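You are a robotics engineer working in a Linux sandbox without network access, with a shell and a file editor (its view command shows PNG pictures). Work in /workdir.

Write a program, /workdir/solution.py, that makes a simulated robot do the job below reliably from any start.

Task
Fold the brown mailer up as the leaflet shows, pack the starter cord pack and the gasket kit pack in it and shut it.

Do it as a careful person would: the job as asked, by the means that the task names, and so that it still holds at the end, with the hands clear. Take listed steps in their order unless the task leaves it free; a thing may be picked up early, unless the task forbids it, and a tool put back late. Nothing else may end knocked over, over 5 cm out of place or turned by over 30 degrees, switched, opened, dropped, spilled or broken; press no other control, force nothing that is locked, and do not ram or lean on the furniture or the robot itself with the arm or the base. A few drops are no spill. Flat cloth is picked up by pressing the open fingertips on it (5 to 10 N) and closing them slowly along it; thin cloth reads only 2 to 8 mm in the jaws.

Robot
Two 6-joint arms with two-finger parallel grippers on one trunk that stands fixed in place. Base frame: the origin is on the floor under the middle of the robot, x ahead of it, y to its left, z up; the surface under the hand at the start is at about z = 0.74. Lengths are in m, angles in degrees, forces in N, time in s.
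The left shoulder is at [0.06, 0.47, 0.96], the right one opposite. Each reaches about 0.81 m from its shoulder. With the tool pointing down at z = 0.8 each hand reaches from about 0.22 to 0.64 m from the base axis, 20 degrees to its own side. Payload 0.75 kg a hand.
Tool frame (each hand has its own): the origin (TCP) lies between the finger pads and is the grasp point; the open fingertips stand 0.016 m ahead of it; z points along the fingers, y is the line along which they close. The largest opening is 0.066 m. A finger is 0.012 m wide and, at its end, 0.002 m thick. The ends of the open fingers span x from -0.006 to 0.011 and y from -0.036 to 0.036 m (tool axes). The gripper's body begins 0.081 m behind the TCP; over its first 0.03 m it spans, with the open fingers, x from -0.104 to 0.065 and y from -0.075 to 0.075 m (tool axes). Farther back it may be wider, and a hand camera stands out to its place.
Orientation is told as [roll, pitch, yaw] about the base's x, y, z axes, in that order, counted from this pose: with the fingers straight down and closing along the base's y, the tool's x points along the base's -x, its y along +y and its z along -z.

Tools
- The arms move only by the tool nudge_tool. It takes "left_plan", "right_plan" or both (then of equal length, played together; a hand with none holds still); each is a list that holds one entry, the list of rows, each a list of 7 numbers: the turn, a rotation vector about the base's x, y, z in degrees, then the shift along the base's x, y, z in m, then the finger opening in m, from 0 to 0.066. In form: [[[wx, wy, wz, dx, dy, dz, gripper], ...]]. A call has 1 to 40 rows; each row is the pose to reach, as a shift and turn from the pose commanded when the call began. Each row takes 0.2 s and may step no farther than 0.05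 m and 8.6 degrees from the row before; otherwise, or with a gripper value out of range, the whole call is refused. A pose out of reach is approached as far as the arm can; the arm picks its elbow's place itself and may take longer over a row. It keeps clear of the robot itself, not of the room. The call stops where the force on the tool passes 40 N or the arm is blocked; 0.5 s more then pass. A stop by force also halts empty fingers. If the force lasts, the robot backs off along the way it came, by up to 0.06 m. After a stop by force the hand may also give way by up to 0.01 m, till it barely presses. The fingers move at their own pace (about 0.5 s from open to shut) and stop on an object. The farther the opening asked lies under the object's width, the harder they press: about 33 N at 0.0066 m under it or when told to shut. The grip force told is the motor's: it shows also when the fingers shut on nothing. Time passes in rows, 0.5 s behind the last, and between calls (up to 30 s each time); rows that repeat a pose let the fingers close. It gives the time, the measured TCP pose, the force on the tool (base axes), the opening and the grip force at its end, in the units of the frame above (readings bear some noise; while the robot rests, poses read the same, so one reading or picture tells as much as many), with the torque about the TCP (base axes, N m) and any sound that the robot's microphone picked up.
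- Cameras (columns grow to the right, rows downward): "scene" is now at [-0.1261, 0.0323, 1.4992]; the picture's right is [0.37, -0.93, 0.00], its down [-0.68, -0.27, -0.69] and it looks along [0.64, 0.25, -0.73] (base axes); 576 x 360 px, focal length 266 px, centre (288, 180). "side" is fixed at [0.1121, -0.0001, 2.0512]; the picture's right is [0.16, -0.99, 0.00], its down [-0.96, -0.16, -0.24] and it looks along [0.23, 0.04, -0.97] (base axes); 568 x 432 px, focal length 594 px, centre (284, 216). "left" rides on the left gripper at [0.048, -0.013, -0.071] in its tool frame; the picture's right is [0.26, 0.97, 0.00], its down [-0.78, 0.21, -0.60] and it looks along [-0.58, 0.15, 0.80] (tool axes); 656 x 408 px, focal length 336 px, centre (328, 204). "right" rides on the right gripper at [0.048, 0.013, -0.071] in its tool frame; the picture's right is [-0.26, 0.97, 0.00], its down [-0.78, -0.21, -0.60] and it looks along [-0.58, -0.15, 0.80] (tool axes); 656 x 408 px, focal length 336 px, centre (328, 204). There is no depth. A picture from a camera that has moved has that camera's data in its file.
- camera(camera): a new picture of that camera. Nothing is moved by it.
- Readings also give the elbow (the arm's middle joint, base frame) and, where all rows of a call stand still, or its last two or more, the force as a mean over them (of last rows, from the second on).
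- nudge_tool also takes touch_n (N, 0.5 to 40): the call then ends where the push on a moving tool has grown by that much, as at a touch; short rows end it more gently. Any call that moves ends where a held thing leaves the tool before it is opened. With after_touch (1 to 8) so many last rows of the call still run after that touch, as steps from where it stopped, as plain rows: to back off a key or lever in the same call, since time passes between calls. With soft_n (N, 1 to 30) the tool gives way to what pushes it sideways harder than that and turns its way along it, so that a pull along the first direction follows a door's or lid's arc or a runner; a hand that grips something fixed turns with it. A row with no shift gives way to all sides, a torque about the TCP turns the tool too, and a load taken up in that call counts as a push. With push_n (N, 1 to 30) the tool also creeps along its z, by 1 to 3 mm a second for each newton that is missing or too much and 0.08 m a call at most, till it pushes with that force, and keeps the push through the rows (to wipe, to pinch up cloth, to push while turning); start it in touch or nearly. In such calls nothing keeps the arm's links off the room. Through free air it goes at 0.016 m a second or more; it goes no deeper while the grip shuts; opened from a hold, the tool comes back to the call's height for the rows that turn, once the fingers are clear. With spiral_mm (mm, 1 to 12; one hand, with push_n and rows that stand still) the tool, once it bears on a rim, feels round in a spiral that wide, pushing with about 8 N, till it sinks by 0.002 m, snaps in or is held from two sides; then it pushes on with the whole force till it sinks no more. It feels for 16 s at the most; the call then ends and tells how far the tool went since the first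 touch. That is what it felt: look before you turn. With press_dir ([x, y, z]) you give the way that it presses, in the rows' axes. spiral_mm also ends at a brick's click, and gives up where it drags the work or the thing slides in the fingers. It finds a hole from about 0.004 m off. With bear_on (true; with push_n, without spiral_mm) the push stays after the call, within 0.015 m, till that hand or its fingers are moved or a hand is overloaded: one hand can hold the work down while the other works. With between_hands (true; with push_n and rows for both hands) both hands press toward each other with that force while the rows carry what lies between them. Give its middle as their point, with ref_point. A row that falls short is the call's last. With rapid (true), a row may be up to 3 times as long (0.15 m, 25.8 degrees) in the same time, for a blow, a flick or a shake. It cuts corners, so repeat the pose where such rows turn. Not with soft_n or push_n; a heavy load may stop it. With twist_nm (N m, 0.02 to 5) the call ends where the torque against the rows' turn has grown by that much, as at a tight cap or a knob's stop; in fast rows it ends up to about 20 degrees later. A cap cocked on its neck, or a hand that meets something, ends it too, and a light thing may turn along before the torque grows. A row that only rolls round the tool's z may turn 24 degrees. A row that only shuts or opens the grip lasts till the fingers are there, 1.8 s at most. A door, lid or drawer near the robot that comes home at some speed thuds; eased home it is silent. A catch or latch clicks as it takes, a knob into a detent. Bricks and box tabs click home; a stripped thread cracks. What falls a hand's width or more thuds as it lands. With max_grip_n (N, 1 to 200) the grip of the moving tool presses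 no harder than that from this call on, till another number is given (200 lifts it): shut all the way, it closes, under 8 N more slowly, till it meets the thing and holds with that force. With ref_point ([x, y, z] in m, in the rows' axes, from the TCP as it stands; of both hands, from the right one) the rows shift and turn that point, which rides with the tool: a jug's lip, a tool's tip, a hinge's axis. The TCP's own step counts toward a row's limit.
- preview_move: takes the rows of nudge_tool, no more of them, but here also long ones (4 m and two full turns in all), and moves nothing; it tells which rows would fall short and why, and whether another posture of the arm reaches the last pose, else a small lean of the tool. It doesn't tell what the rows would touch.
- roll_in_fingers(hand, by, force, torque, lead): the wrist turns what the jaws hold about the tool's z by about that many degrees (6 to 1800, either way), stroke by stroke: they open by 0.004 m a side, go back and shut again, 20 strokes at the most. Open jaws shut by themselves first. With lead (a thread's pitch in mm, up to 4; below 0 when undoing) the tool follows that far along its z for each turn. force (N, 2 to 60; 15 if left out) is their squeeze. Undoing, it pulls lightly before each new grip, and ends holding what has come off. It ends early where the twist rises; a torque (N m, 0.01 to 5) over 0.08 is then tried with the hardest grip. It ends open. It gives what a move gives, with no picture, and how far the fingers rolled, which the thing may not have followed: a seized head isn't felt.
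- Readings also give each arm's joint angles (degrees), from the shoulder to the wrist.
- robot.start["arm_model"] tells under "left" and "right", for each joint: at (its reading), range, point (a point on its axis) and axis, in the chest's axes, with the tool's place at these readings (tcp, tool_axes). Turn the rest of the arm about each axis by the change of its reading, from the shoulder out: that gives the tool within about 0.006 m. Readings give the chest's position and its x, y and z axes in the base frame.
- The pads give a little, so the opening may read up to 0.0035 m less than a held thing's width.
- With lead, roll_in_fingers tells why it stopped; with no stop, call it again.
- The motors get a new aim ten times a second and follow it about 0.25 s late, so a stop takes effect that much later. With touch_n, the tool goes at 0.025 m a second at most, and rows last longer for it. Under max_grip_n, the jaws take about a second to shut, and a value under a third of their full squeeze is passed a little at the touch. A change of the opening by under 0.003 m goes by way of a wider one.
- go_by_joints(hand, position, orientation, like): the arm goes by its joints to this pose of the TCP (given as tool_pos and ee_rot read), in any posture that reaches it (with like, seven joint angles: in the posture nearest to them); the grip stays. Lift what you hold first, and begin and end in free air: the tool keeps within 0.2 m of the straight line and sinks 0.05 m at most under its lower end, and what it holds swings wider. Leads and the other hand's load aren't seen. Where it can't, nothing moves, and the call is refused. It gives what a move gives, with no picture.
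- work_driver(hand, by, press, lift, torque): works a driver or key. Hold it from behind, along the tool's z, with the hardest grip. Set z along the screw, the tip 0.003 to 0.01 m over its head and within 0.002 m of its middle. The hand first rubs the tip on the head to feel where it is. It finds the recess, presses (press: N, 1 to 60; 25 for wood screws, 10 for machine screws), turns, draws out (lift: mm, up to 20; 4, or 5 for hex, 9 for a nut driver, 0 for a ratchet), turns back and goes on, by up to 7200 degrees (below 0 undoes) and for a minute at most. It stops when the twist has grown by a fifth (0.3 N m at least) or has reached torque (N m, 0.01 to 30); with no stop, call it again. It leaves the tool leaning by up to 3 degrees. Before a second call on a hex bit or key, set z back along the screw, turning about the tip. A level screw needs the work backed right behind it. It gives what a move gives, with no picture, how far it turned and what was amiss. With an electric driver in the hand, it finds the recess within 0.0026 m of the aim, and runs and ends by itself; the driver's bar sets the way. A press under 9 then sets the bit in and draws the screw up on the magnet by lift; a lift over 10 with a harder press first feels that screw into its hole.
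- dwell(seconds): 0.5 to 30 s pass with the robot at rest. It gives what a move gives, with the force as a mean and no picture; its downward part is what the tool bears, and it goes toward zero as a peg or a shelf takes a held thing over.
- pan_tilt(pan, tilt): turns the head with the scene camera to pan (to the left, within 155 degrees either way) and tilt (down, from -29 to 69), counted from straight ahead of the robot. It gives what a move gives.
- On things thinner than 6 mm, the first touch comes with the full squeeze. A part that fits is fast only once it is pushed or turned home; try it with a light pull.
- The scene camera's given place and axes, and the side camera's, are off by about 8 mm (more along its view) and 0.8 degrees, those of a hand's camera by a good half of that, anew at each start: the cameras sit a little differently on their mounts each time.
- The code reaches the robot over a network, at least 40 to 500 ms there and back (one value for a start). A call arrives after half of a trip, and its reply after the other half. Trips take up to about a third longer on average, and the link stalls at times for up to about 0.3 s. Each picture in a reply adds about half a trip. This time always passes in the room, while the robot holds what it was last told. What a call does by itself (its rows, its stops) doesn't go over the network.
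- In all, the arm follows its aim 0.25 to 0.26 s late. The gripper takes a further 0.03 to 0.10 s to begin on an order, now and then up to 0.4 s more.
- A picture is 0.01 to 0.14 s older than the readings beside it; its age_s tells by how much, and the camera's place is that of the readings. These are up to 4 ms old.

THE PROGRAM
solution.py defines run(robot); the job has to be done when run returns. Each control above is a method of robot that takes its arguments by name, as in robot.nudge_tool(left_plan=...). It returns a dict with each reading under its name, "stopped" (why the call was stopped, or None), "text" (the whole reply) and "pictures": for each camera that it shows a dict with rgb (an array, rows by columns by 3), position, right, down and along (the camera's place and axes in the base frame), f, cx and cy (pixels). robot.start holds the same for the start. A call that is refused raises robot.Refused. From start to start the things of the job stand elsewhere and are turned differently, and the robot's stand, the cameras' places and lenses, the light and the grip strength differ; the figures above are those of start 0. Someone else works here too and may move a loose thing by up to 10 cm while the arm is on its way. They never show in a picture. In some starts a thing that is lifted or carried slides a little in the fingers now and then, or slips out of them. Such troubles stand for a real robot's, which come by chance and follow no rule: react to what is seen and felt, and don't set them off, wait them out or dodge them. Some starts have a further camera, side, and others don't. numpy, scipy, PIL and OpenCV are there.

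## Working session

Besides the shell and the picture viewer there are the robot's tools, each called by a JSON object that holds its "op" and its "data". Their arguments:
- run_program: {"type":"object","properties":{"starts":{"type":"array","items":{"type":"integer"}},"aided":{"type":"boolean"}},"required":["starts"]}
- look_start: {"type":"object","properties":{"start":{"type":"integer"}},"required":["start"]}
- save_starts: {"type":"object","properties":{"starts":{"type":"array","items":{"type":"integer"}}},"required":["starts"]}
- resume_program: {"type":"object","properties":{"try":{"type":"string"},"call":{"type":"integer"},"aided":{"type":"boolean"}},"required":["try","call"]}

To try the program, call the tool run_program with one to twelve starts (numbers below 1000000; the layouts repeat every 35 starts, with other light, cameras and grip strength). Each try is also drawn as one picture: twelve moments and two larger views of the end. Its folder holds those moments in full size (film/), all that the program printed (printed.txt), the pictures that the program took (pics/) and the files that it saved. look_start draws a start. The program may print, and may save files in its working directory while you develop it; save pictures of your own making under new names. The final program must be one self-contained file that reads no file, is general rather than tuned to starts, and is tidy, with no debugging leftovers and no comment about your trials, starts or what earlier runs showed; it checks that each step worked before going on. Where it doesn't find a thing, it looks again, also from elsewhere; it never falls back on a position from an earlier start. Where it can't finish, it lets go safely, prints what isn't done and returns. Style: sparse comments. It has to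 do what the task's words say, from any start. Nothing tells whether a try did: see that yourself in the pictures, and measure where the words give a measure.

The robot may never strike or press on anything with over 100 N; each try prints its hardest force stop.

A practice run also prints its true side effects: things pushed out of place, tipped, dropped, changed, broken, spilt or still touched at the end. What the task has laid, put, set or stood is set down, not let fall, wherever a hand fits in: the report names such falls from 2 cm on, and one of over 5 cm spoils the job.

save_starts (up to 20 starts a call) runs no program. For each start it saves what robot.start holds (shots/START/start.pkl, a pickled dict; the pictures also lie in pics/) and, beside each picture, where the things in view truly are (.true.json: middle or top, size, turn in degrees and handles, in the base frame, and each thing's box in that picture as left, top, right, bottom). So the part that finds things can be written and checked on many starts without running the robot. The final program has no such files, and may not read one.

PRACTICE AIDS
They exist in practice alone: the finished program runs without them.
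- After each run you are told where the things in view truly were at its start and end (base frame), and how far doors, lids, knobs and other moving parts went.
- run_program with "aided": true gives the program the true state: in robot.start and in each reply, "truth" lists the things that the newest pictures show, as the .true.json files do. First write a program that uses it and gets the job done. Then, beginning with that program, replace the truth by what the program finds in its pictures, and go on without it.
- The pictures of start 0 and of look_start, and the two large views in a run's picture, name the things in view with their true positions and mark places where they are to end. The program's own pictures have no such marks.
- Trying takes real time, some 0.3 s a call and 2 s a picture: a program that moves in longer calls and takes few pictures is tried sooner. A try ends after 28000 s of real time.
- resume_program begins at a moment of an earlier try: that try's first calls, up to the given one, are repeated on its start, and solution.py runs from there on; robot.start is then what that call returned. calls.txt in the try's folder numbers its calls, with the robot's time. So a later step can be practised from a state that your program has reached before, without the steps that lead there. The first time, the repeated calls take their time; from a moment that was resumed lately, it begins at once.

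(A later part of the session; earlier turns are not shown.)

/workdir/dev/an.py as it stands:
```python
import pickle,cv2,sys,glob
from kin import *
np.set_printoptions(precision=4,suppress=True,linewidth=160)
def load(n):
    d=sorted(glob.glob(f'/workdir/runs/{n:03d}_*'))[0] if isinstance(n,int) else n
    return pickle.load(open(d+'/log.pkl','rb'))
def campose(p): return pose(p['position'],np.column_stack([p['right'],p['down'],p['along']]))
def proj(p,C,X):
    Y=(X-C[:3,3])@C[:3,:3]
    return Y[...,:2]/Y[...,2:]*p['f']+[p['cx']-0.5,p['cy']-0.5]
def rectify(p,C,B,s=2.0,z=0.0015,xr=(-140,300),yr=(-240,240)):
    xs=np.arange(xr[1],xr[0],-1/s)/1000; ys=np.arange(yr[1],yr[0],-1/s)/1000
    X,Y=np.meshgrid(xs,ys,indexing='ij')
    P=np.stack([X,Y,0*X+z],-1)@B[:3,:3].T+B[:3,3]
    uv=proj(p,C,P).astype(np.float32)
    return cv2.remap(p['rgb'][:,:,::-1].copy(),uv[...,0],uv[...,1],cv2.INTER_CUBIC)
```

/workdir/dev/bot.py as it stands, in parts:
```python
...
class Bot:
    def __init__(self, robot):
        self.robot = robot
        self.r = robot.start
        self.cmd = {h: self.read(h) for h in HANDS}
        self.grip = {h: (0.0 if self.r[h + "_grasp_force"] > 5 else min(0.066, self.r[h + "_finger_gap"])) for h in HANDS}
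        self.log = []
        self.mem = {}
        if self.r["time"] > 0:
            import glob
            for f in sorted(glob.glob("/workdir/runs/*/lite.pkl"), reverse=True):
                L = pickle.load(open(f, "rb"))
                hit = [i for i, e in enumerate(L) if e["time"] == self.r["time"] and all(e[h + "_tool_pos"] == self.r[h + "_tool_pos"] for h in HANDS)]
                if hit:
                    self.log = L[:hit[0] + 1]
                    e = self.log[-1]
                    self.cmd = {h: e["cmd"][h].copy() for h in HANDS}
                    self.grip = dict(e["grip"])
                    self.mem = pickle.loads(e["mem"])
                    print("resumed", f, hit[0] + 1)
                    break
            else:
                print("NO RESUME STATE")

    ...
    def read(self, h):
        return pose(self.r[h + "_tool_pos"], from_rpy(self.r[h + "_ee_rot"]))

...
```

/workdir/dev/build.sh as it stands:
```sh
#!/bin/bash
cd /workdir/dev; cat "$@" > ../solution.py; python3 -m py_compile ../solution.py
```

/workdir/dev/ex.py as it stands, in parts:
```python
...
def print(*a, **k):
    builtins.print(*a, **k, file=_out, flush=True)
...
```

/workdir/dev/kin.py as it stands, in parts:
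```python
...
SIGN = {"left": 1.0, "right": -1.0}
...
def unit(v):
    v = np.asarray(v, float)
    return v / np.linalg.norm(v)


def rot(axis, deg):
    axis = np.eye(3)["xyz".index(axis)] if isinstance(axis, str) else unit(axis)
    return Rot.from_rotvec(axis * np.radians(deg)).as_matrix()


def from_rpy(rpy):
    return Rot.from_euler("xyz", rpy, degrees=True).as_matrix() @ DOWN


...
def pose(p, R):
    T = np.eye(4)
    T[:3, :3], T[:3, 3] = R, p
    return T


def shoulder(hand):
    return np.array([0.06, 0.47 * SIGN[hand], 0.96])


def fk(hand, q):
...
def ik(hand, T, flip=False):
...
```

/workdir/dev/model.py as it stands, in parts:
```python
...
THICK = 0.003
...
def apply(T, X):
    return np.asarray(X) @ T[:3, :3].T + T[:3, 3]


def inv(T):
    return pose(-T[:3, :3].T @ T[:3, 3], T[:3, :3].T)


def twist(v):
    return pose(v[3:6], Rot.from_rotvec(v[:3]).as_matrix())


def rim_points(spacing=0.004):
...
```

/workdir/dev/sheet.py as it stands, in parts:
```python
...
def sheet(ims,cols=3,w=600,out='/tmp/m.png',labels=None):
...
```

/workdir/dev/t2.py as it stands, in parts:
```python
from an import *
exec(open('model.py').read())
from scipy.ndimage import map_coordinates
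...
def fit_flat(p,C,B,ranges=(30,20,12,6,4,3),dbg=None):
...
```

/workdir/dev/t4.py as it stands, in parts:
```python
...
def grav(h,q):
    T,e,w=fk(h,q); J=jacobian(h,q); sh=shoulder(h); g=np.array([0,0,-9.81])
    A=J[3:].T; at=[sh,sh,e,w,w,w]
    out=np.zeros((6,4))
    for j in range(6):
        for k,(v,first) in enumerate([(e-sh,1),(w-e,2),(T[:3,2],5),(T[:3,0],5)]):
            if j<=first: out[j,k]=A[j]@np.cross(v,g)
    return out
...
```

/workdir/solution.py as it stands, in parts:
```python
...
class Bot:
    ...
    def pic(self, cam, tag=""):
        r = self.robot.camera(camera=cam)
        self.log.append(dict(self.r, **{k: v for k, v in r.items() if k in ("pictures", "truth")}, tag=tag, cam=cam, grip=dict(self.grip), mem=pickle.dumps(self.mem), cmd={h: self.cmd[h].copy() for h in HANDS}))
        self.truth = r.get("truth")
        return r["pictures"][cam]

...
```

```bash
cd /workdir/dev && cat > t5.py <<'E'
from an import *
from t4 import grav
for d in ['../runs/009_start4','../runs/009_start2']:
    L=[e for e in load(d) if 'cam' not in e]
    for h in SIGN:
        D=[]
        for a,e in zip(L,L[1:]):
            if np.allclose(a['cmd'][h],e['cmd'][h]): continue
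            q=ik(h,pose(e[h+'_tool_pos'],from_rpy(e[h+'_ee_rot']))); qc=ik(h,e['cmd'][h]); q0=ik(h,pose(a[h+'_tool_pos'],from_rpy(a[h+'_ee_rot'])))
            if q is None or qc is None or q0 is None: continue
            D.append((q,qc,q0,grav(h,q)))
        q,qc,q0,G=map(np.array,zip(*D))
        print(d,h,len(D))
        for j in range(6):
            mv=(q-q0)[:,j]; m=abs(mv)>0.6
            cols=[np.sign(mv),np.ones(len(q))]+([G[:,j,k] for k in {0:[],1:[0,1,2],2:[1,2],3:[2,3],4:[2,3],5:[3]}[j]])
            A=np.column_stack(cols)[m]; y=(q-qc)[m,j]
            x=np.linalg.lstsq(A,y,rcond=None)[0]; r=y-A@x
            print(' ',j,m.sum(),x.round(3),'rms',r.std().round(3),'med',np.median(abs(r)).round(3),'raw',y.std().round(3))
E
python3 t5.py
cat > t6.py <<'E'
from t2 import *
import pickle
out={}
for d,yaw in [('../runs/009_start4',2.25),('../runs/009_start2',-1.3)]:
    L=[e for e in load(d) if 'cam' in e]
    T={t['name'][13:]:t for t in L[1]['truth']}
    a=np.array(T['left inner wall']['centre'])-T['right inner wall']['centre']; yaw=-np.degrees(np.arctan2(a[0],a[1]))
    B=pose([*T['']['centre'][:2],0.7415],rot('z',yaw)); res=[]
    for e in L[2:]:
        h=e['cam'];p=e['pictures'][h]; C0=campose(p)
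        best=None
        for dx,dy in [(0,0),(1,0),(-1,0),(0,1),(0,-1),(1,1),(1,-1),(-1,1),(-1,-1)]:
            C,r,ok=fit_flat(p,C0@pose([0,0,0],rot('x',3*dx)@rot('y',3*dy)),B)
            sc=(abs(r)<1).sum()
            if best is None or sc>best[0]: best=(sc,C,r,ok)
        sc,C,r,ok=best
        D=C@inv(C0); t=np.array(e[h+'_tool_pos'])
        res.append((h,e,C,sc,ok.sum()))
        if d.endswith('4'): print(h,sc,ok.sum(),np.degrees(Rot.from_matrix(D[:3,:3]).as_rotvec()).round(1),((apply(D,t)-t)*1000).round(1))
    out[d]=(B,res)
pickle.dump(out,open('/tmp/cal.pkl','wb'))
E
python3 t6.py
```

```text
../runs/009_start4 left 45
  0 34 [-0.109 -0.017] rms 0.089 med 0.053 raw 0.141
  1 28 [-1.079  1.022  0.352 -0.144  0.005] rms 0.188 med 0.14 raw 1.015
  2 39 [-0.525 -0.075  0.158 -0.004] rms 0.24 med 0.168 raw 0.585
  3 28 [-0.241 -0.152 -0.009 -0.011] rms 0.176 med 0.098 raw 0.287
  4 37 [-0.24   0.04   0.013  0.015] rms 0.218 med 0.14 raw 0.352
  5 37 [-0.27   0.027  0.001] rms 0.241 med 0.156 raw 0.362
../runs/009_start4 right 46
  0 32 [-0.12  -0.011] rms 0.116 med 0.061 raw 0.164
  1 34 [-0.956  0.099  0.471  0.129  0.007] rms 0.109 med 0.059 raw 0.864
  2 38 [-0.518  0.501 -0.071  0.025] rms 0.204 med 0.15 raw 0.557
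  3 26 [-0.042  0.126  0.072 -0.003] rms 0.156 med 0.082 raw 0.259
  4 34 [-0.219 -0.055  0.009 -0.014] rms 0.181 med 0.142 raw 0.299
  5 39 [-0.142 -0.016 -0.001] rms 0.195 med 0.153 raw 0.24
../runs/009_start2 left 45
  0 36 [-0.157  0.024] rms 0.132 med 0.097 raw 0.205
  1 29 [-1.134  0.879  0.298 -0.067  0.015] rms 0.223 med 0.155 raw 1.12
  2 38 [-0.495 -0.584  0.36   0.029] rms 0.245 med 0.143 raw 0.57
  3 28 [-0.189 -0.062  0.029 -0.015] rms 0.16 med 0.093 raw 0.293
  4 37 [-0.336  0.006  0.013 -0.004] rms 0.184 med 0.118 raw 0.38
  5 39 [-0.189 -0.007 -0.012] rms 0.295 med 0.164 raw 0.35
../runs/009_start2 right 46
  0 38 [-0.223 -0.012] rms 0.111 med 0.063 raw 0.245
  1 33 [-1.003  0.509  0.391 -0.003  0.017] rms 0.12 med 0.084 raw 0.907
  2 40 [-0.445  0.044  0.107  0.008] rms 0.147 med 0.1 raw 0.46
  3 29 [-0.058 -0.014  0.063  0.004] rms 0.18 med 0.132 raw 0.234
  4 38 [-0.217  0.087  0.022  0.005] rms 0.153 med 0.089 raw 0.287
  5 38 [-0.224 -0.032 -0.008] rms 0.243 med 0.173 raw 0.334
left 293 341 [ 3.3 -1.5 -2. ] [-11.3  -2.2  -6.4]
left 193 219 [ 2.3 -2.7 -0.9] [-3.8 -0.3 -6.7]
left 175 214 [ 1.6 -3.2 -2.2] [-5.4 -6.4 -1.6]
left 183 273 [ 1.  -2.7 -2.1] [-3.8 -5.4 -1.6]
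left 192 197 [ 2.8 -2.7 -0.6] [-10.2  -1.8  -7.9]
left 165 186 [ 3.2 -1.9 -1.3] [-10.6  -5.2  -5.8]
left 128 175 [ 2.4 -3.9 -0. ] [-6.5 -6.2 -8. ]
left 151 205 [ 4.  -2.1 -0.4] [ -4.6  -0.9 -16.4]
left 227 290 [ 2.7 -3.4 -0.9] [-4.  -6.3 -2.5]
left 178 222 [ 1.7 -2.3 -2.1] [-6.6 -2.9 -4.5]
left 193 228 [ 0.3 -3.5 -2. ] [ -6.1 -10.8  -1.7]
left 137 194 [ 0.5 -2.9 -2.1] [-0.6 -5.6 -1. ]
left 164 191 [ 3.5 -1.4 -2. ] [-10.7  -2.9  -6.2]
left 202 234 [ 2.1 -3.6 -1. ] [-5.  -5.9 -1.2]
left 197 266 [ 4.  -2.6 -0.9] [-6.3 -3.8 -4.6]
left 191 229 [ 2.6 -3.1 -1.4] [-6.4 -4.4 -0.5]
left 179 213 [ 2.7 -3.  -1.1] [-7.1 -6.  -5.8]
left 144 175 [ 2.9 -3.3 -1. ] [-7.4 -2.8 -6.2]
left 151 209 [ 4.  -3.1 -1.2] [-8.2 -2.6 -8.7]
left 202 235 [ 2.  -4.1 -0.9] [-5.3 -7.3 -2.3]
left 288 321 [ 2.8 -3.  -1.2] [-6.3 -0.2 -3.4]
left 194 221 [ 2.4 -2.7 -1.6] [-8.4 -4.3 -3.5]
right 248 291 [-4.9 -1.8  5.6] [4.3 5.7 0.4]
right 152 179 [-1.8 -1.7  6.6] [ 2.9  3.  -4.7]
right 151 174 [-3.  -3.7  6.2] [ 1.6  1.3 -5.6]
right 188 212 [-1.7 -1.2  6. ] [ 0.7 -6.6 -5.6]
right 127 171 [-3.5 -1.   6.6] [ 3.2  3.1 -1.1]
right 172 195 [-1.4 -3.5  6.2] [ -1.6  -7.7 -14.4]
right 116 146 [-2.8 -0.9  7.2] [ 8.1 -0.8 -4.6]
right 150 195 [-3.3 -1.3  6.2] [ 0.6  4.1 -1.7]
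right 217 242 [-2.7 -2.1  6.7] [ 2.8 -4.  -5.4]
right 185 224 [-2.7 -1.2  6.8] [ 5.4 -8.5 -3.4]
right 244 268 [-5.  -2.5  5.9] [5.8 3.5 1.3]
right 155 157 [-0.2 -2.8  4.2] [-9.3  2.2 -9.1]
right 199 227 [-2.2 -1.8  6.7] [ 1.4 -6.9 -5.8]
right 154 173 [-1.  -1.9  6.6] [ 2.  -1.3 -4.9]
right 207 242 [-3.7 -1.5  5.6] [ 6.6  1.2 -3.2]
right 124 142 [-4.4 -1.   6.7] [ 2.6  8.9 -3.4]
right 150 169 [-0.6 -2.8  5. ] [ -2.1  -5.1 -14.1]
right 171 173 [-0.6 -2.9  5.1] [-6.2  3.8 -5.5]
right 137 167 [-1.9 -3.4  5.8] [-11.1  -0.5  -2.6]
right 205 230 [-2.3 -2.3  6.1] [-0.2  4.5 -5.2]
right 203 222 [-2.7 -2.   5.9] [ 3.8 -8.  -6. ]
right 207 244 [ 0.3 -0.6  5.2] [ 0.9 -5.1 -8.4]
```

```bash
cd /workdir/dev && cat > t7.py <<'E'
from t2 import *
from t4 import grav
from scipy.optimize import least_squares
O=pickle.load(open('/tmp/cal.pkl','rb'))
def logT(D): return np.r_[Rot.from_matrix(D[:3,:3]).as_rotvec(),D[:3,3]]
for d,(B,res) in O.items():
  for h in SIGN:
    S=[]
    for hh,e,C,sc,n in res:
        if hh!=h or sc<0.65*n: continue
        T=pose(e[h+'_tool_pos'],from_rpy(e[h+'_ee_rot'])); q=ik(h,T)
        S.append((T,q,inv(T)@campose(e['pictures'][h]),C,grav(h,q),np.sign(ik(h,e['cmd'][h])-q)))
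    def model(x,s,kind):
        T,q,M,C,G,sg=s
        dq=x[6:12].copy()
        if 'g' in kind: dq=dq+x[12:18]*(G@[1.5,1.2,0.15,-0.01])
        if 'f' in kind: dq=dq+x[18:24]*sg
        Tt=fk(h,q+dq)[0]
        if 'b' in kind: Tt=pose(Tt[:3,3]+x[27:30],Rot.from_rotvec(x[24:27]).as_matrix()@Tt[:3,:3])
        if 'k' in kind:
            c=shoulder(h); Tt=pose(c,np.eye(3))@twist(x[24:30])@pose(-c,np.eye(3))@Tt
        return Tt@M@twist(x[:6])
    for kind in ['j','jg','jgf','jgb','jgk']:
        def f(x):
            r=np.array([logT(inv(model(x,s,kind))@s[3])*[150,150,150,1000,1000,1000] for s in S])
            return np.r_[r.ravel(),x[6:24]*0.05,x[24:]*5]
        o=least_squares(f,np.zeros(30),loss='soft_l1'); r=o.fun[:6*len(S)].reshape(-1,6); x=o.x
        print(d[-6:],h,kind,len(S),'rot',np.degrees(np.median(abs(r[:,:3]))/150).round(2),'pos',np.median(abs(r[:,3:])).round(2),'cam',np.degrees(x[:3]).round(1),(x[3:6]*1000).round(1),'dq',x[6:12].round(1),x[12:18].round(2) if 'g' in kind else '',x[18:24].round(2) if 'f' in kind else '',(np.degrees(x[24:27]).round(1),(x[27:]*1000).round(0)) if len(kind)==3 and 'f' not in kind else '')
E
python3 t7.py
```

```text
start4 left j 22 rot 0.16 pos 0.88 cam [ -0.1  12.  -16. ] [-22.1   3.1   3.4] dq [  2.1  -0.1   0.5  -4.3  -1.9 -17.3]   
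start4 left jg 22 rot 0.14 pos 0.85 cam [ -0.1  13.4 -18. ] [-23.8   3.2   4.6] dq [  2.1  -0.9   1.   -4.2  -1.8 -19.7] [-0.    0.11 -0.15  0.27  0.59  0.06]  
start4 left jgf 22 rot 0.15 pos 0.75 cam [ -0.   12.4 -16.5] [-22.5   2.5   4.4] dq [  2.1  -0.9   1.4  -4.2  -1.9 -18. ] [ 0.    0.1  -0.28  0.17  0.52  0.06] [ 0.06 -0.02 -0.09 -0.05 -0.16 -0.03] 
start4 left jgb 22 rot 0.08 pos 0.51 cam [-0.2  0.8 -0.8] [-5.5 -0.3 -0.7] dq [ 1.1  0.4 -0.2 -3.9 -1.6  0.6] [ 0.   -0.    0.06  0.17  0.    0.23]  (array([ 0.2, -0.3, -0.1]), array([-7., -4.,  0.]))
start4 left jgk 22 rot 0.09 pos 0.46 cam [-0.2  1.3 -1.4] [-6.2 -0.1 -1. ] dq [ 0.9 -0.2  0.  -3.8 -1.5 -0.3] [-0.   -0.   -0.03  0.05 -0.09  0.11]  (array([ 0.7,  0.1, -0.3]), array([-7., -5., -1.]))
start4 right j 22 rot 0.21 pos 1.08 cam [ 0.5 -8.8 11.9] [5.6 3.  1.3] dq [  1.1   0.5  -0.3  -3.4   0.6 -18.3]   
start4 right jg 22 rot 0.21 pos 1.02 cam [ 0.5 -4.6  6.3] [-0.1  2.8  0.9] dq [  1.1   1.1  -0.9  -3.6   0.6 -11.3] [-0.   -0.1   0.22 -0.46  0.16  4.19]  
start4 right jgf 22 rot 0.19 pos 1.01 cam [ 0.5 -1.8  2.6] [-3.9  2.8  1. ] dq [ 1.2  1.1 -1.2 -3.6  0.7 -6.6] [-0.   -0.07  0.31 -0.48  0.31  5.17] [-0.05  0.14  0.06 -0.06  0.16 -0.08] 
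start4 right jgb 22 rot 0.1 pos 0.85 cam [ 0.4  1.1 -1.3] [-8.   3.   0.4] dq [ 0.8  0.3  0.2 -3.   0.3 -2.7] [ 0.   -0.04  0.2  -0.08 -0.21  1.35]  (array([-0.3, -0.5, -0.2]), array([3., 5., 1.]))
start4 right jgk 22 rot 0.1 pos 0.58 cam [ 0.4 -0.6  1. ] [-5.6  2.5  0.8] dq [ 0.6  1.1  0.3 -2.7  0.3 -5.4] [-0.   -0.05  0.12  0.03 -0.1   1.52]  (array([-0.1, -1.1,  0.2]), array([2., 5., 1.]))
start2 left j 22 rot 0.06 pos 0.51 cam [ 0.1 -1.1  1.1] [2.2 0.4 6. ] dq [-0.7 -0.   0.1  1.4  0.3 -1. ]   
start2 left jg 22 rot 0.07 pos 0.4 cam [ 0.1 -3.3  4.1] [5.2 0.6 6. ] dq [-0.6  0.2 -1.   1.5  0.2  2.7] [-0.   -0.04  0.35  0.3  -0.22  2.06]  
start2 left jgf 22 rot 0.07 pos 0.46 cam [ 0.1 -3.7  4.6] [5.7 0.7 6. ] dq [-0.6  0.2 -0.9  1.5  0.2  3.3] [ 0.   -0.03  0.33  0.27 -0.27  2.08] [-0.   -0.04 -0.03 -0.03 -0.05 -0.  ] 
start2 left jgb 22 rot 0.06 pos 0.44 cam [ 0.   2.8 -4.2] [-3.3  0.5  5.6] dq [-0.6 -1.  -0.3  1.7  0.3 -7.4] [ 0.    0.07  0.19  0.14 -0.18  1.45]  (array([ 0.4,  0.1, -0.3]), array([ 1.,  0., -4.]))
start2 left jgk 22 rot 0.07 pos 0.4 cam [ 0.1  1.5 -2.3] [-1.4  0.3  5.8] dq [-0.4 -0.3 -0.5  1.4  0.3 -5.1] [-0.    0.02  0.27  0.33 -0.11  2.14]  (array([-0.1, -0.1,  0.1]), array([ 2.,  0., -2.]))
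start2 right j 20 rot 0.21 pos 0.88 cam [  0.1  37.7 -50.8] [-46.9  20.9  12.9] dq [-3.1 -2.2  2.6 10.5 -2.8 61.4]   
start2 right jg 20 rot 0.21 pos 0.88 cam [  0.   28.1 -38. ] [-38.6  12.    5.2] dq [-3.1 -3.2  5.7 10.7 -2.9 45.4] [-0.    0.2  -0.96 -0.05  0.32 -5.82]  
start2 right jgf 20 rot 0.23 pos 0.79 cam [  0.1  24.  -32.6] [-33.8   8.7   2.7] dq [-3.2 -1.6  5.8 10.7 -2.9 38.5] [-0.    0.18 -0.98 -0.11  0.23 -5.63] [ 0.13  1.59 -0.05  0.02 -0.01  0.19] 
start2 right jgb 20 rot 0.14 pos 0.37 cam [ 0.2  6.4 -9.3] [-8.6  0.9 -4.3] dq [-2.9 -1.8  3.1 10.  -2.1  9.2] [ 0.    0.09 -0.67 -0.22  0.03  1.22]  (array([ 0.4,  0.4, -0.8]), array([-5., -5., -2.]))
start2 right jgk 20 rot 0.12 pos 0.54 cam [  0.1  11.4 -15.7] [-16.5   2.2  -3.5] dq [-2.5 -1.8  2.6 10.1 -2.2 17.8] [ 0.    0.11 -0.56 -0.3   0.12 -0.09]  (array([ 0.3,  0.2, -0.8]), array([-7., -3., -3.]))
```

```bash
cd /workdir/dev && cat > t8.py <<'E'
from an import *
exec(open('model.py').read())
from scipy.ndimage import map_coordinates
from scipy.optimize import least_squares
S=[]
Ms={h:[] for h in SIGN}
for s in range(35):
    d=pickle.load(open(f'../shots/{s}/start.pkl','rb'))
    for h in SIGN:
        p=d['pictures'][h]; T=pose(d[h+'_tool_pos'],from_rpy(d[h+'_ee_rot']))
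        Ms[h].append(inv(T)@campose(p)); S.append((h,(s,h),0.066,p))
M0={}
for h in SIGN:
    M=np.mean(Ms[h],0); M0[h]=pose(M[:3,3],Rot.from_matrix(M[:3,:3]).as_matrix()); print(h,M0[h][:3].round(4).tolist())
for e in load(5):
    if e.get('tag')=='gap' and e[e['cam']+'_finger_gap']>0.01: S.append((e['cam'],(0,e['cam']),e[e['cam']+'_finger_gap'],e['pictures'][e['cam']]))
V0=np.array([[21,17,-25],[6.5,1.5,16],[6.5,0,16],[-2,0,16],[-19,3,-40]])/1000
def pts(V,g):
    X=[];D=[]
    for s in (1,-1):
        W=V*[1,s,1]+[0,s*g/2,0]
        for a,b,n in ((0,1,24),(2,3,8),(3,4,24)):
            t=np.linspace(0.1,0.9,n)[:,None] if n==8 else np.linspace(0.02,0.98,n)[:,None]
            X.append(W[a]+t*(W[b]-W[a])); D.append(np.tile(s*(W[b]-W[a]),(n,1)))
    return np.vstack(X),np.vstack(D)
keys=sorted({s[1] for s in S}); cams={k:np.zeros(6) for k in keys}; V=V0.copy()
def measure(s,V,c,rg):
    h,k,g,p=s; X,D=pts(V,g); C=M0[h]@twist(c)
    uv=proj(p,C,X); d=proj(p,C,X+1e-3*D)-uv; n=np.column_stack([-d[:,1],d[:,0]]); n/=np.linalg.norm(n,axis=1)[:,None]
    G=cv2.GaussianBlur(p['rgb'].mean(2).astype(np.float32),(0,0),0.7)
    ss=np.arange(-rg-2,rg+2.01,0.5); Q=uv[:,None]+ss[None,:,None]*n[:,None]
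    pr=map_coordinates(G,[Q[...,1],Q[...,0]],order=1,mode='nearest'); gr=SG*(pr[:,4:]-pr[:,:-4]); sc=ss[2:-2]
    j=(gr*np.exp(-.5*(sc/rg)**2)).argmax(1).clip(2,len(sc)-3); I=np.arange(len(j))
    ww=np.stack([np.maximum(gr[I,j+k]-0.5*gr[I,j],0) for k in range(-2,3)],1)+1e-9
    off=sc[j]+0.5*(ww@np.arange(-2,3))/ww.sum(1)
    ok=(gr[I,j]>20)&(uv[:,0]>4)&(uv[:,0]<652)&(uv[:,1]<404)
    return uv+off[:,None]*n,n,ok
def res(s,V,c,m):
    return ((m[0]-proj(s[3],M0[s[0]]@twist(c),pts(V,s[2])[0]))*m[1]).sum(1)*m[2]
W=np.array([1/0.005]*3+[1/0.003]*3)
def draw():
    ims=[]
    for s in (S[0],S[1],S[7],S[71],S[72],S[-1]):
        im=s[3]['rgb'][:,:,::-1].copy()
        for u in proj(s[3],M0[s[0]]@twist(cams[s[1]]),pts(V,s[2])[0]): cv2.circle(im,(int(u[0]),int(u[1])),1,(0,0,255),-1)
        ims.append(im)
    from sheet import sheet; sheet(ims,3,600)
SG=int(sys.argv[1])
from scipy.sparse import lil_matrix
for rg in (40,30,20,10,5,3):
    Mm=[measure(s,V,cams[s[1]],rg) for s in S]
    def f(x):
        Vv=x[:15].reshape(5,3); cc=x[15:].reshape(-1,6)
        r=np.concatenate([res(s,Vv,cc[keys.index(s[1])],m) for s,m in zip(S,Mm)]); r=r/np.sqrt(1+(r/(0.25*rg))**2)**1.0
        return np.r_[r,(cc*W).ravel(),((Vv-V0)*np.array([[200,200,1e5],[200,200,200],[200,200,200],[200,200,200],[200,200,1e5]])).ravel(),(Vv[1,2]-Vv[2,2])*1e4,(Vv[3,2]-Vv[2,2])*1e4,(Vv[1,0]-Vv[2,0])*1e4,(Vv[3,1]-Vv[2,1])*1e4]
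    x0=np.r_[V.ravel(),np.concatenate([cams[k] for k in keys])]
    sp=lil_matrix((len(f(x0)),len(x0))); sp[:,:15]=1
    for i,s in enumerate(S): k=keys.index(s[1]); sp[i*112:(i+1)*112,15+6*k:21+6*k]=1
    for k in range(len(keys)*6): sp[len(S)*112+k,15+k]=1
    from scipy.optimize._numdiff import approx_derivative,group_columns
    gp=group_columns(sp); x=x0
    for it in range(6):
        J=approx_derivative(f,x,method='2-point',abs_step=1e-6,sparsity=(sp,gp)); x=x-0.8*np.linalg.solve((J.T@J).toarray(),J.T@f(x))
    V=x[:15].reshape(5,3); cc=x[15:].reshape(-1,6); cams=dict(zip(keys,cc))
    r=np.concatenate([res(s,V,cams[s[1]],m)[m[2]] for s,m in zip(S,Mm)])
    print(rg,len(r),np.median(abs(r)).round(2),(V*1000).round(1).tolist())
print('cam std',np.degrees(cc[:,:3].std(0)),cc[:,3:].std(0)*1000,'mean',np.degrees(cc[:,:3].mean(0)),cc[:,3:].mean(0)*1000)
for k in [(4,'left'),(4,'right'),(2,'left'),(2,'right')]: print(k,np.degrees(cams[k][:3]).round(2),(cams[k][3:]*1000).round(1))
draw()
E
python3 t8.py 1 | tail -8;  python3 t8.py -1
```

```text
10 7766 0.08 [[16.6, 19.7, -25.0], [8.2, 2.4, 15.7], [8.2, 0.1, 15.7], [-1.5, 0.0, 15.7], [-21.4, 5.5, -40.0]]
5 7750 0.08 [[16.5, 19.6, -25.0], [8.2, 2.4, 15.6], [8.2, 0.1, 15.6], [-1.5, 0.0, 15.6], [-21.4, 5.5, -40.0]]
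3 7739 0.08 [[16.5, 19.6, -25.0], [8.2, 2.4, 15.6], [8.2, 0.1, 15.6], [-1.5, 0.0, 15.6], [-21.5, 5.5, -40.0]]
cam std [0.2141 0.2111 0.2888] [2.86   2.4393 5.4443] mean [-0.0053  0.0009 -0.0048] [ 0.4273  0.1189 -0.0679]
(4, 'left') [-0.12 -0.11  0.08] [-4.  -1.3 -0.5]
(4, 'right') [ 0.23 -0.15  0.25] [-5.7  2.2 -0.1]
(2, 'left') [ 0.04  0.15 -0.41] [0.7 0.1 5. ]
(2, 'right') [ 0.25 -0.27  0.18] [ 1.3 -0.7 -3.8]
left [[0.2559, -0.7757, -0.5769, 0.048], [0.9667, 0.2054, 0.1526, -0.0129], [0.0001, -0.5968, 0.8024, -0.072]]
right [[-0.256, -0.7757, -0.5769, 0.0479], [0.9667, -0.2053, -0.1529, 0.0127], [0.0002, -0.5968, 0.8024, -0.0703]]
40 2113 9.3 [[4.9, 112.7, -25.0], [-0.3, -10.4, 36.6], [-0.3, 6.8, 36.7], [-3.5, 6.5, 36.8], [-40.0, 10.6, -40.0]]
30 1908 8.51 [[14.1, 25.9, -25.0], [0.6, 10.1, 24.6], [0.5, 4.0, 24.6], [-0.0, 3.4, 24.9], [-17.0, 1.2, -40.0]]
20 1993 4.86 [[21.0, -3.4, -25.0], [8.9, -0.7, 13.2], [8.6, -2.3, 13.1], [8.0, -2.4, 13.3], [1.0, -5.9, -40.0]]
10 1949 3.1 [[21.4, -7.0, -25.0], [14.8, -5.7, -2.7], [14.7, -7.5, -2.8], [14.3, -7.6, -2.7], [9.4, -9.6, -40.0]]
5 1537 1.46 [[20.9, -7.4, -25.0], [13.1, -3.5, -0.3], [13.1, -6.5, -0.3], [12.9, -6.6, -0.2], [7.5, -8.6, -40.0]]
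3 1451 0.98 [[20.2, -7.3, -25.0], [12.0, -2.9, 2.3], [11.9, -6.3, 2.3], [11.9, -6.3, 2.3], [6.0, -7.7, -40.0]]
cam std [0.0726 0.0827 0.0511] [4.1123 4.1096 4.3752] mean [-0.0051 -0.007  -0.0061] [-0.1972  0.4655  0.5712]
(4, 'left') [-0.04 -0.03  0.04] [-2.9  6.   6.9]
(4, 'right') [-0.    0.01 -0.  ] [1.3 0.4 0.5]
(2, 'left') [0.03 0.2  0.04] [10.5  2.8 -1.1]
(2, 'right') [-0.05 -0.03 -0.02] [-2.1  5.   5.5]
```

View /tmp/m.png

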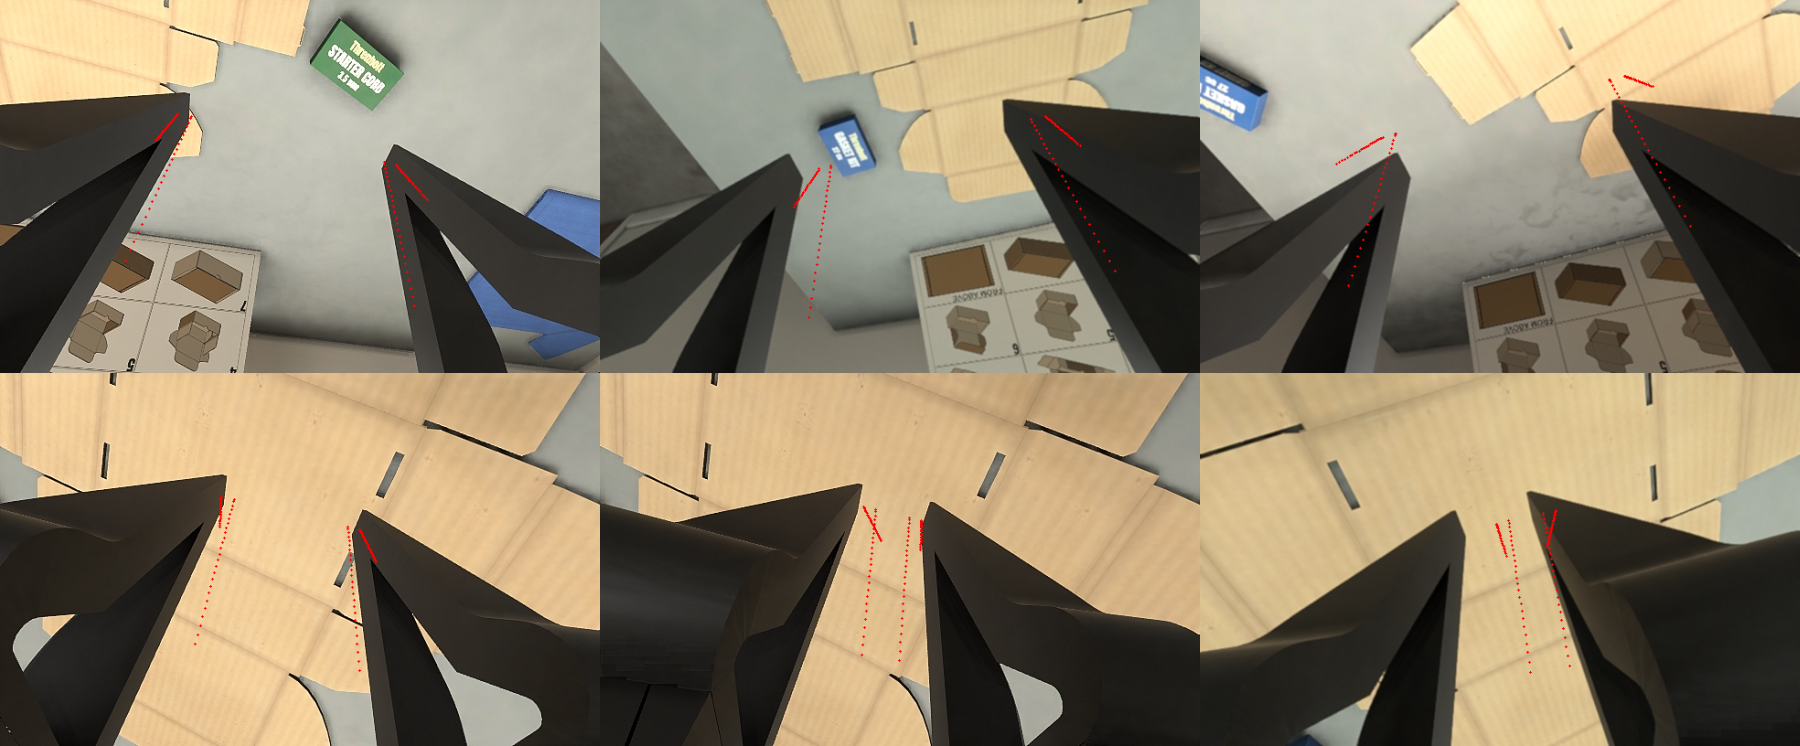

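```bash
cd /workdir/dev
cat > see.py <<'E'
from scipy.ndimage import map_coordinates
from scipy.optimize import least_squares

TABLE = 0.74
MID = TABLE + THICK / 2
MOUNT = {h: pose([0.048, -0.0128 * s, -0.0712 - 0.0008 * s], Rot.from_matrix(
    [[0.256 * s, -0.7757, -0.5769], [0.9667, 0.2054 * s, 0.1527 * s], [0, -0.5968, 0.8024]]).as_matrix()) for h, s in SIGN.items()}
FINGER = np.array([[16.5, 19.6, -25], [8.2, 2.4, 15.6], [8.2, 0, 15.6], [-1.5, 0, 15.6], [-21.5, 5.5, -40]]) / 1000
RIM_X, RIM_N, RIM_K = rim_points()
RIM_X[:, 2] = THICK / 2


def flat(x, y, yaw):
    return pose([x, y, MID], rot("z", yaw))


def untwist(T):
    return np.r_[Rot.from_matrix(T[:3, :3]).as_rotvec(), T[:3, 3]]


class View:
    def __init__(self, pic):
        self.f, self.c = pic["f"], np.array([pic["cx"], pic["cy"]]) - 0.5
        self.told = pose(pic["position"], Rot.from_matrix(np.column_stack([pic["right"], pic["down"], pic["along"]])).as_matrix())
        self.rgb = cv2.GaussianBlur(np.asarray(pic["rgb"], np.float32), (0, 0), 0.7)
        self.grey = self.rgb.mean(2)
        self.tan = self.rgb[..., 0] - self.rgb[..., 2]
        self.hidden = np.zeros(self.grey.shape, np.uint8)

    def project(self, Y):
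        return Y[..., :2] / np.maximum(Y[..., 2:], 1e-3) * self.f + self.c

    def rays(self, uv):
        return np.column_stack([(uv - self.c) / self.f, np.ones(len(uv))])

    def clear(self, uv, margin=4):
        H, W = self.grey.shape
        ok = (uv[:, 0] > margin) & (uv[:, 0] < W - margin) & (uv[:, 1] > margin) & (uv[:, 1] < H - margin)
        ok[ok] = self.hidden[uv[ok, 1].astype(int), uv[ok, 0].astype(int)] == 0
        return ok

    def edges(self, image, Y, along, reach):
        """Where the image falls most steeply across the projected edges: points, normals, heights."""
        uv = self.project(Y)
        d = self.project(Y + 1e-4 * along) - uv
        n = np.column_stack([-d[:, 1], d[:, 0]]) / (np.linalg.norm(d, axis=1)[:, None] + 1e-12)
        s = np.arange(-reach - 2, reach + 2.01, 0.5)
        Q = uv[:, None] + s[None, :, None] * n[:, None]
        profile = map_coordinates(image, [Q[..., 1], Q[..., 0]], order=1, mode="nearest")
        fall, s = profile[:, :-4] - profile[:, 4:], s[2:-2]
        i, j = np.arange(len(Y)), (fall * np.exp(-0.5 * (s / reach) ** 2)).argmax(1).clip(2, len(s) - 3)
        w = np.stack([np.maximum(fall[i, j + k] - 0.5 * fall[i, j], 0) for k in range(-2, 3)], 1) + 1e-9
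        return uv + (s[j] + 0.5 * (w @ np.arange(-2, 3)) / w.sum(1))[:, None] * n, n, fall[i, j]

    def settle(self, M, X, found, n, scale, prior, start=None):
        """The pose M (camera from thing) that lays the points X on the found edges."""
        for _ in range(4):
            Y = apply(M, X)
            r = ((found - self.project(Y)) * n).sum(1)
            g = np.column_stack([n, -(n * Y[:, :2]).sum(1) / Y[:, 2]]) * self.f / Y[:, 2:]
            J = np.hstack([np.cross(Y, g), g])
            w = 1 / (1 + (r / scale) ** 2)
            info = J.T @ (J * w[:, None])
            pull = 0 if start is None else prior * untwist(start @ inv(M))
            M = twist(np.linalg.solve(info + np.diag(prior), J.T @ (w * r) + pull)) @ M
        return M, r, info


def finger_edges(gap):
    X, D = [], []
    for s in (1, -1):
        V = (FINGER + [0, gap / 2, 0]) * [1, s, 1]
        for a, b, n in ((0, 1, 24), (2, 3, 8), (3, 4, 24)):
            X.append(V[a] + ((np.arange(n) + 0.5) / n)[:, None] * (V[b] - V[a]))
            D.append(np.tile(s * unit(V[b] - V[a]), (n, 1)))
    return np.vstack(X), np.vstack(D)


def find_mount(hand, views, gap):
    """The hand camera's true place in the tool frame, from the outline of the open fingers."""
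    X, D = finger_edges(gap)
    v, dark = views[0], -np.mean([v.grey for v in views], 0)
    start, best = inv(MOUNT[hand]), (-1, None)
    for dx, dy, dz in [(0, 0, 0)] + [0.007 * s * e for e in np.eye(3) for s in (1, -1)]:
        M = pose([dx, dy, dz], np.eye(3)) @ start
        for reach in (40, 25, 12, 6, 3):
            found, n, height = v.edges(dark, apply(M, X), D @ M[:3, :3].T, reach)
            ok = (height > 12) & (found[:, 0] > 4) & (found[:, 0] < dark.shape[1] - 4) & (found[:, 1] < dark.shape[0] - 4)
            M, r, _ = v.settle(M, X[ok], found[ok], n[ok], 0.25 * reach, np.array([2e4] * 3 + [3e4] * 3), start)
        if (np.abs(r) < 1).sum() > best[0]:
            best = ((np.abs(r) < 1).sum(), M)
    return inv(best[1]), best[0] / len(X)


def finger_hull(gap, s):
    pts = [(8.2, 0, 16), (8.2, 2.4, 16), (-1.5, 0, 16), (-1.5, 2.4, 16), (26, 5, -40), (19, 21, -30), (22, 24, -40),
           (-21.5, 5, -40), (-16, 24, -40), (31, 6, -52), (31, 25, -52), (-26, 6, -52), (-26, 25, -52)]
    return (np.array(pts) / 1000 + [0, gap / 2, 0]) * [1, s, 1]


def hide_fingers(view, mount, gap):
    for s in (1, -1):
        uv = view.project(apply(inv(mount), finger_hull(gap, s)))
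        cv2.fillConvexPoly(view.hidden, cv2.convexHull(np.clip(uv, -2e4, 2e4).astype(np.int32)), 1)
    view.hidden = cv2.dilate(view.hidden, np.ones((9, 9), np.uint8))


def fit_flat(view, M, reaches=(12, 6, 4, 3)):
    """Refines M (camera from flat blank) on the blank's rim; gives M, its information and the share of the rim that fits."""
    along, floor = np.cross([0, 0, 1], RIM_N), 0.18 * np.percentile(view.tan, 97)
    for reach in reaches:
        Y = apply(M, RIM_X)
        seen = (Y[:, 2] > 0.03) & view.clear(view.project(Y))
        if seen.sum() < 20:
            return M, np.zeros((6, 6)), 0.0, 0
        found, n, height = view.edges(view.tan, Y[seen], along[seen] @ M[:3, :3].T, reach)
        ok = (height > floor) & view.clear(found)
        M, r, info = view.settle(M, RIM_X[seen][ok], found[ok], n[ok], 0.2 * reach, np.array([1e3] * 3 + [1e4] * 3))
    good = int((np.abs(r) < 1.5).sum())
    return M, info, good / seen.sum(), good
E
cat > t9.py <<'E'
from an import *
exec(open('model.py').read()); exec(open('see.py').read())
import time
obs={}
for d in ['../runs/009_start4','../runs/009_start2']:
    L=[e for e in load(d) if 'cam' in e]
    T={t['name'][13:]:t for t in L[1]['truth']}
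    a=np.array(T['left inner wall']['centre'])-T['right inner wall']['centre']; B=flat(*T['']['centre'][:2],-np.degrees(np.arctan2(a[0],a[1])))
    for h in SIGN:
        E=[e for e in L if e['cam']==h]; V=[View(e['pictures'][h]) for e in E]
        t=time.time(); mount,q=find_mount(h,V[:3],0.066); print(d,h,q,(untwist(inv(MOUNT[h])@mount)*([57.3]*3+[1000]*3)).round(2),time.time()-t)
        for e,v in zip(E,V):
            hide_fingers(v,mount,0.066)
            best=max((fit_flat(v,inv(v.told@pose([0,0,0],rot('x',4*dx)@rot('y',4*dy)))@B,(30,20,12,6,4,3)) for dx in(-1,0,1) for dy in (-1,0,1)),key=lambda o:o[3])
            obs.setdefault((d,h),[]).append((e,v,mount,B,best))
        print([round(o[4][2],2) for o in obs[d,h]])
pickle.dump({k:[(e,m,B,b) for e,v,m,B,b in o] for k,o in obs.items()},open('/tmp/obs.pkl','wb'))
# template residuals
acc=[[] for _ in RIM_X]
for k,o in obs.items():
    for e,v,m,B,(M,info,share,good) in o:
        if share<0.6: continue
        Y=apply(M,RIM_X); seen=np.where((Y[:,2]>0.03)&v.clear(v.project(Y)))[0]
        found,n,hh=v.edges(v.tan,Y[seen],np.cross([0,0,1],RIM_N)[seen]@M[:3,:3].T,4)
        Mi=inv(M); ry=v.rays(found)@Mi[:3,:3].T; P=Mi[:3,3]+ry*((0.0015-Mi[2,3])/ry[:,2])[:,None]
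        for i,p,g,z in zip(seen,P,hh,Y[seen,2]):
            if g>20 and z<0.3: acc[i].append((p-RIM_X[i])@RIM_N[i])
G={}
for i,a in enumerate(acc):
    if len(a)>3 and RIM_X[i,1]>-1: G.setdefault((RIM_K[i].rstrip('LR'),tuple((RIM_N[i,:2]*[1,np.sign(RIM_X[i,1])]).round(2)+0.0)),[]).append((RIM_X[i,0]*1000,abs(RIM_X[i,1])*1000,np.median(a)*1000))
for k,g in sorted(G.items()):
    g=np.array(g); ax=0 if abs(k[1][1])>abs(k[1][0]) else 1; g=g[g[:,ax].argsort()]
    print(k[0],np.array(k[1]),g[0,:2].round(),g[-1,:2].round(),[round(float(np.median(c[:,2])),1) for c in np.array_split(g,min(3,len(g)))])
e,v=obs['../runs/009_start4','left'][0][:2]
im=e['pictures']['left']['rgb'][:,:,::-1].copy(); im[...,2][v.hidden>0]=200; cv2.imwrite('/tmp/m.png',im)
E
python3 t9.py
```

```text
../runs/009_start4 left 0.9910714285714286 [-0.06 -0.07  0.1  -4.16 -1.33 -0.3 ] 0.11954665184020996
[np.float64(0.82), np.float64(0.91), np.float64(0.87), np.float64(0.81), np.float64(0.98), np.float64(0.87), np.float64(0.96), np.float64(0.89), np.float64(0.87), np.float64(0.85), np.float64(0.84), np.float64(0.81), np.float64(0.85), np.float64(0.89), np.float64(0.82), np.float64(0.8), np.float64(0.89), np.float64(0.8), np.float64(0.68), np.float64(0.91), np.float64(0.83), np.float64(0.83)]
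../runs/009_start4 right 0.9642857142857143 [ 0.3  -0.17  0.25 -5.75  2.25  0.18] 0.11631393432617188
[np.float64(0.92), np.float64(0.83), np.float64(0.96), np.float64(0.94), np.float64(0.69), np.float64(0.95), np.float64(0.73), np.float64(0.8), np.float64(0.79), np.float64(0.9), np.float64(0.91), np.float64(0.88), np.float64(0.86), np.float64(0.86), np.float64(0.94), np.float64(0.82), np.float64(0.96), np.float64(0.88), np.float64(0.83), np.float64(0.86), np.float64(0.96), np.float64(0.81)]
../runs/009_start2 left 0.9642857142857143 [ 0.08  0.17 -0.42  0.56  0.02  5.18] 0.11295318603515625
[np.float64(0.85), np.float64(0.8), np.float64(0.84), np.float64(0.85), np.float64(0.86), np.float64(0.94), np.float64(0.88), np.float64(0.94), np.float64(0.84), np.float64(0.87), np.float64(0.79), np.float64(0.81), np.float64(0.94), np.float64(0.81), np.float64(0.91), np.float64(0.89), np.float64(0.8), np.float64(0.95), np.float64(0.81), np.float64(0.78), np.float64(0.86), np.float64(0.89)]
../runs/009_start2 right 0.9910714285714286 [ 0.31 -0.36  0.18  1.38 -0.57 -3.64] 0.17286062240600586
[np.float64(0.21), np.float64(0.93), np.float64(0.32), np.float64(0.97), np.float64(0.89), np.float64(0.99), np.float64(0.99), np.float64(0.88), np.float64(0.88), np.float64(0.93), np.float64(0.93), np.float64(0.98), np.float64(0.94), np.float64(0.87), np.float64(0.93), np.float64(0.19), np.float64(0.91), np.float64(0.88), np.float64(0.97), np.float64(0.98), np.float64(0.19), np.float64(0.95)]
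back [0. 1.] [59. 90.] [59. 90.] [0.8, 0.5]
base [-1.  0.] [-18.  86.] [42. 86.] [0.2, 0.9, 1.0]
base [ 0. -1.] [-40.  89.] [40. 89.] [0.1, 0.2, 0.2]
base [0. 1.] [-40.  84.] [40. 84.] [-0.0, -0.0, 0.0]
base [1. 0.] [-42.  86.] [18. 86.] [0.7, -0.2, -0.1]
bear [-0.71  0.71] [ 61. 138.] [ 61. 138.] [0.8, 1.0]
bear [0. 1.] [ 65. 140.] [ 99. 140.] [1.5, 1.6, 1.5]
bear [0.84 0.54] [115. 118.] [102. 138.] [-0.5, 0.1, 0.5]
bear [1.   0.06] [118.  92.] [117. 114.] [-0.9, -1.1, -1.2]
fear [-1.    0.06] [-118.   92.] [-117.  114.] [-0.6, -0.7, -0.8]
fear [-0.84  0.54] [-115.  118.] [-102.  138.] [-0.4, 0.3, 0.8]
fear [0. 1.] [-99. 140.] [-65. 140.] [1.5, 1.6, 1.6]
fear [0.71 0.71] [-61. 138.] [-61. 138.] [0.8, 0.7]
front [-1.  0.] [-110.    0.] [-120.   88.] [-0.0, 0.0, -0.0]
front [-0.81 -0.59] [-112.    6.] [-112.    6.] [-0.8, -0.8]
front [-0.31 -0.95] [-117.    9.] [-117.    9.] [-0.6, -0.7]
front [0. 1.] [-59.  90.] [-59.  90.] [-0.0, 0.5]
inner [-1.    0.04] [-53. 165.] [-51. 222.] [0.4, 0.2, 0.0]
inner [0. 1.] [-48. 224.] [ 48. 224.] [0.4, -0.7, 0.6]
inner [1.   0.04] [ 53. 165.] [ 51. 222.] [0.3, 0.0, -0.0]
lid [0. 1.] [122.  82.] [227.  82.] [0.9, 0.6, 0.6]
lid [1. 0.] [229.  80.] [229.  80.] [-0.1, -0.2]
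outer [-1.  0.] [-57. 142.] [-57. 154.] [0.7, 0.7, 0.6]
outer [0. 1.] [-55. 156.] [ 55. 156.] [0.3, 0.5, 0.1]
outer [1. 0.] [ 57. 142.] [ 57. 154.] [0.5, 0.6, 0.5]
top [-1.  0.] [-53. 160.] [-53. 160.] [0.4, 0.4]
top [1. 0.] [ 53. 160.] [ 53. 160.] [0.4, 0.3]
tuck [0. 1.] [231.  77.] [265.  77.] [-0.0, -0.1, -0.1]
tuck [0.26 0.97] [270.  76.] [274.  75.] [-0.8, -1.5, -1.9]
tuck [0.71 0.71] [281.  70.] [278.  73.] [-1.4, -1.5]
tuck [0.97 0.26] [285.  61.] [284.  66.] [-0.7, -1.3]
tuck [1. 0.] [286.  16.] [286.  57.] [-0.0, 0.0, 0.0]
wing [-0.97  0.24] [124.  94.] [124.  94.] [0.3, 0.0]
wing [-0.82  0.57] [126.  98.] [135. 110.] [0.3, 0.4, -0.0]
wing [-0.67  0.74] [138. 113.] [150. 125.] [-0.2, -0.3, -0.8]
wing [-0.47  0.88] [154. 128.] [166. 134.] [-0.8, -0.1, 0.1]
wing [0. 1.] [170. 135.] [201. 135.] [0.1, 0.1, 0.1]
wing [0.94 0.33] [221.  84.] [204. 133.] [0.3, 0.0, -0.0]
```

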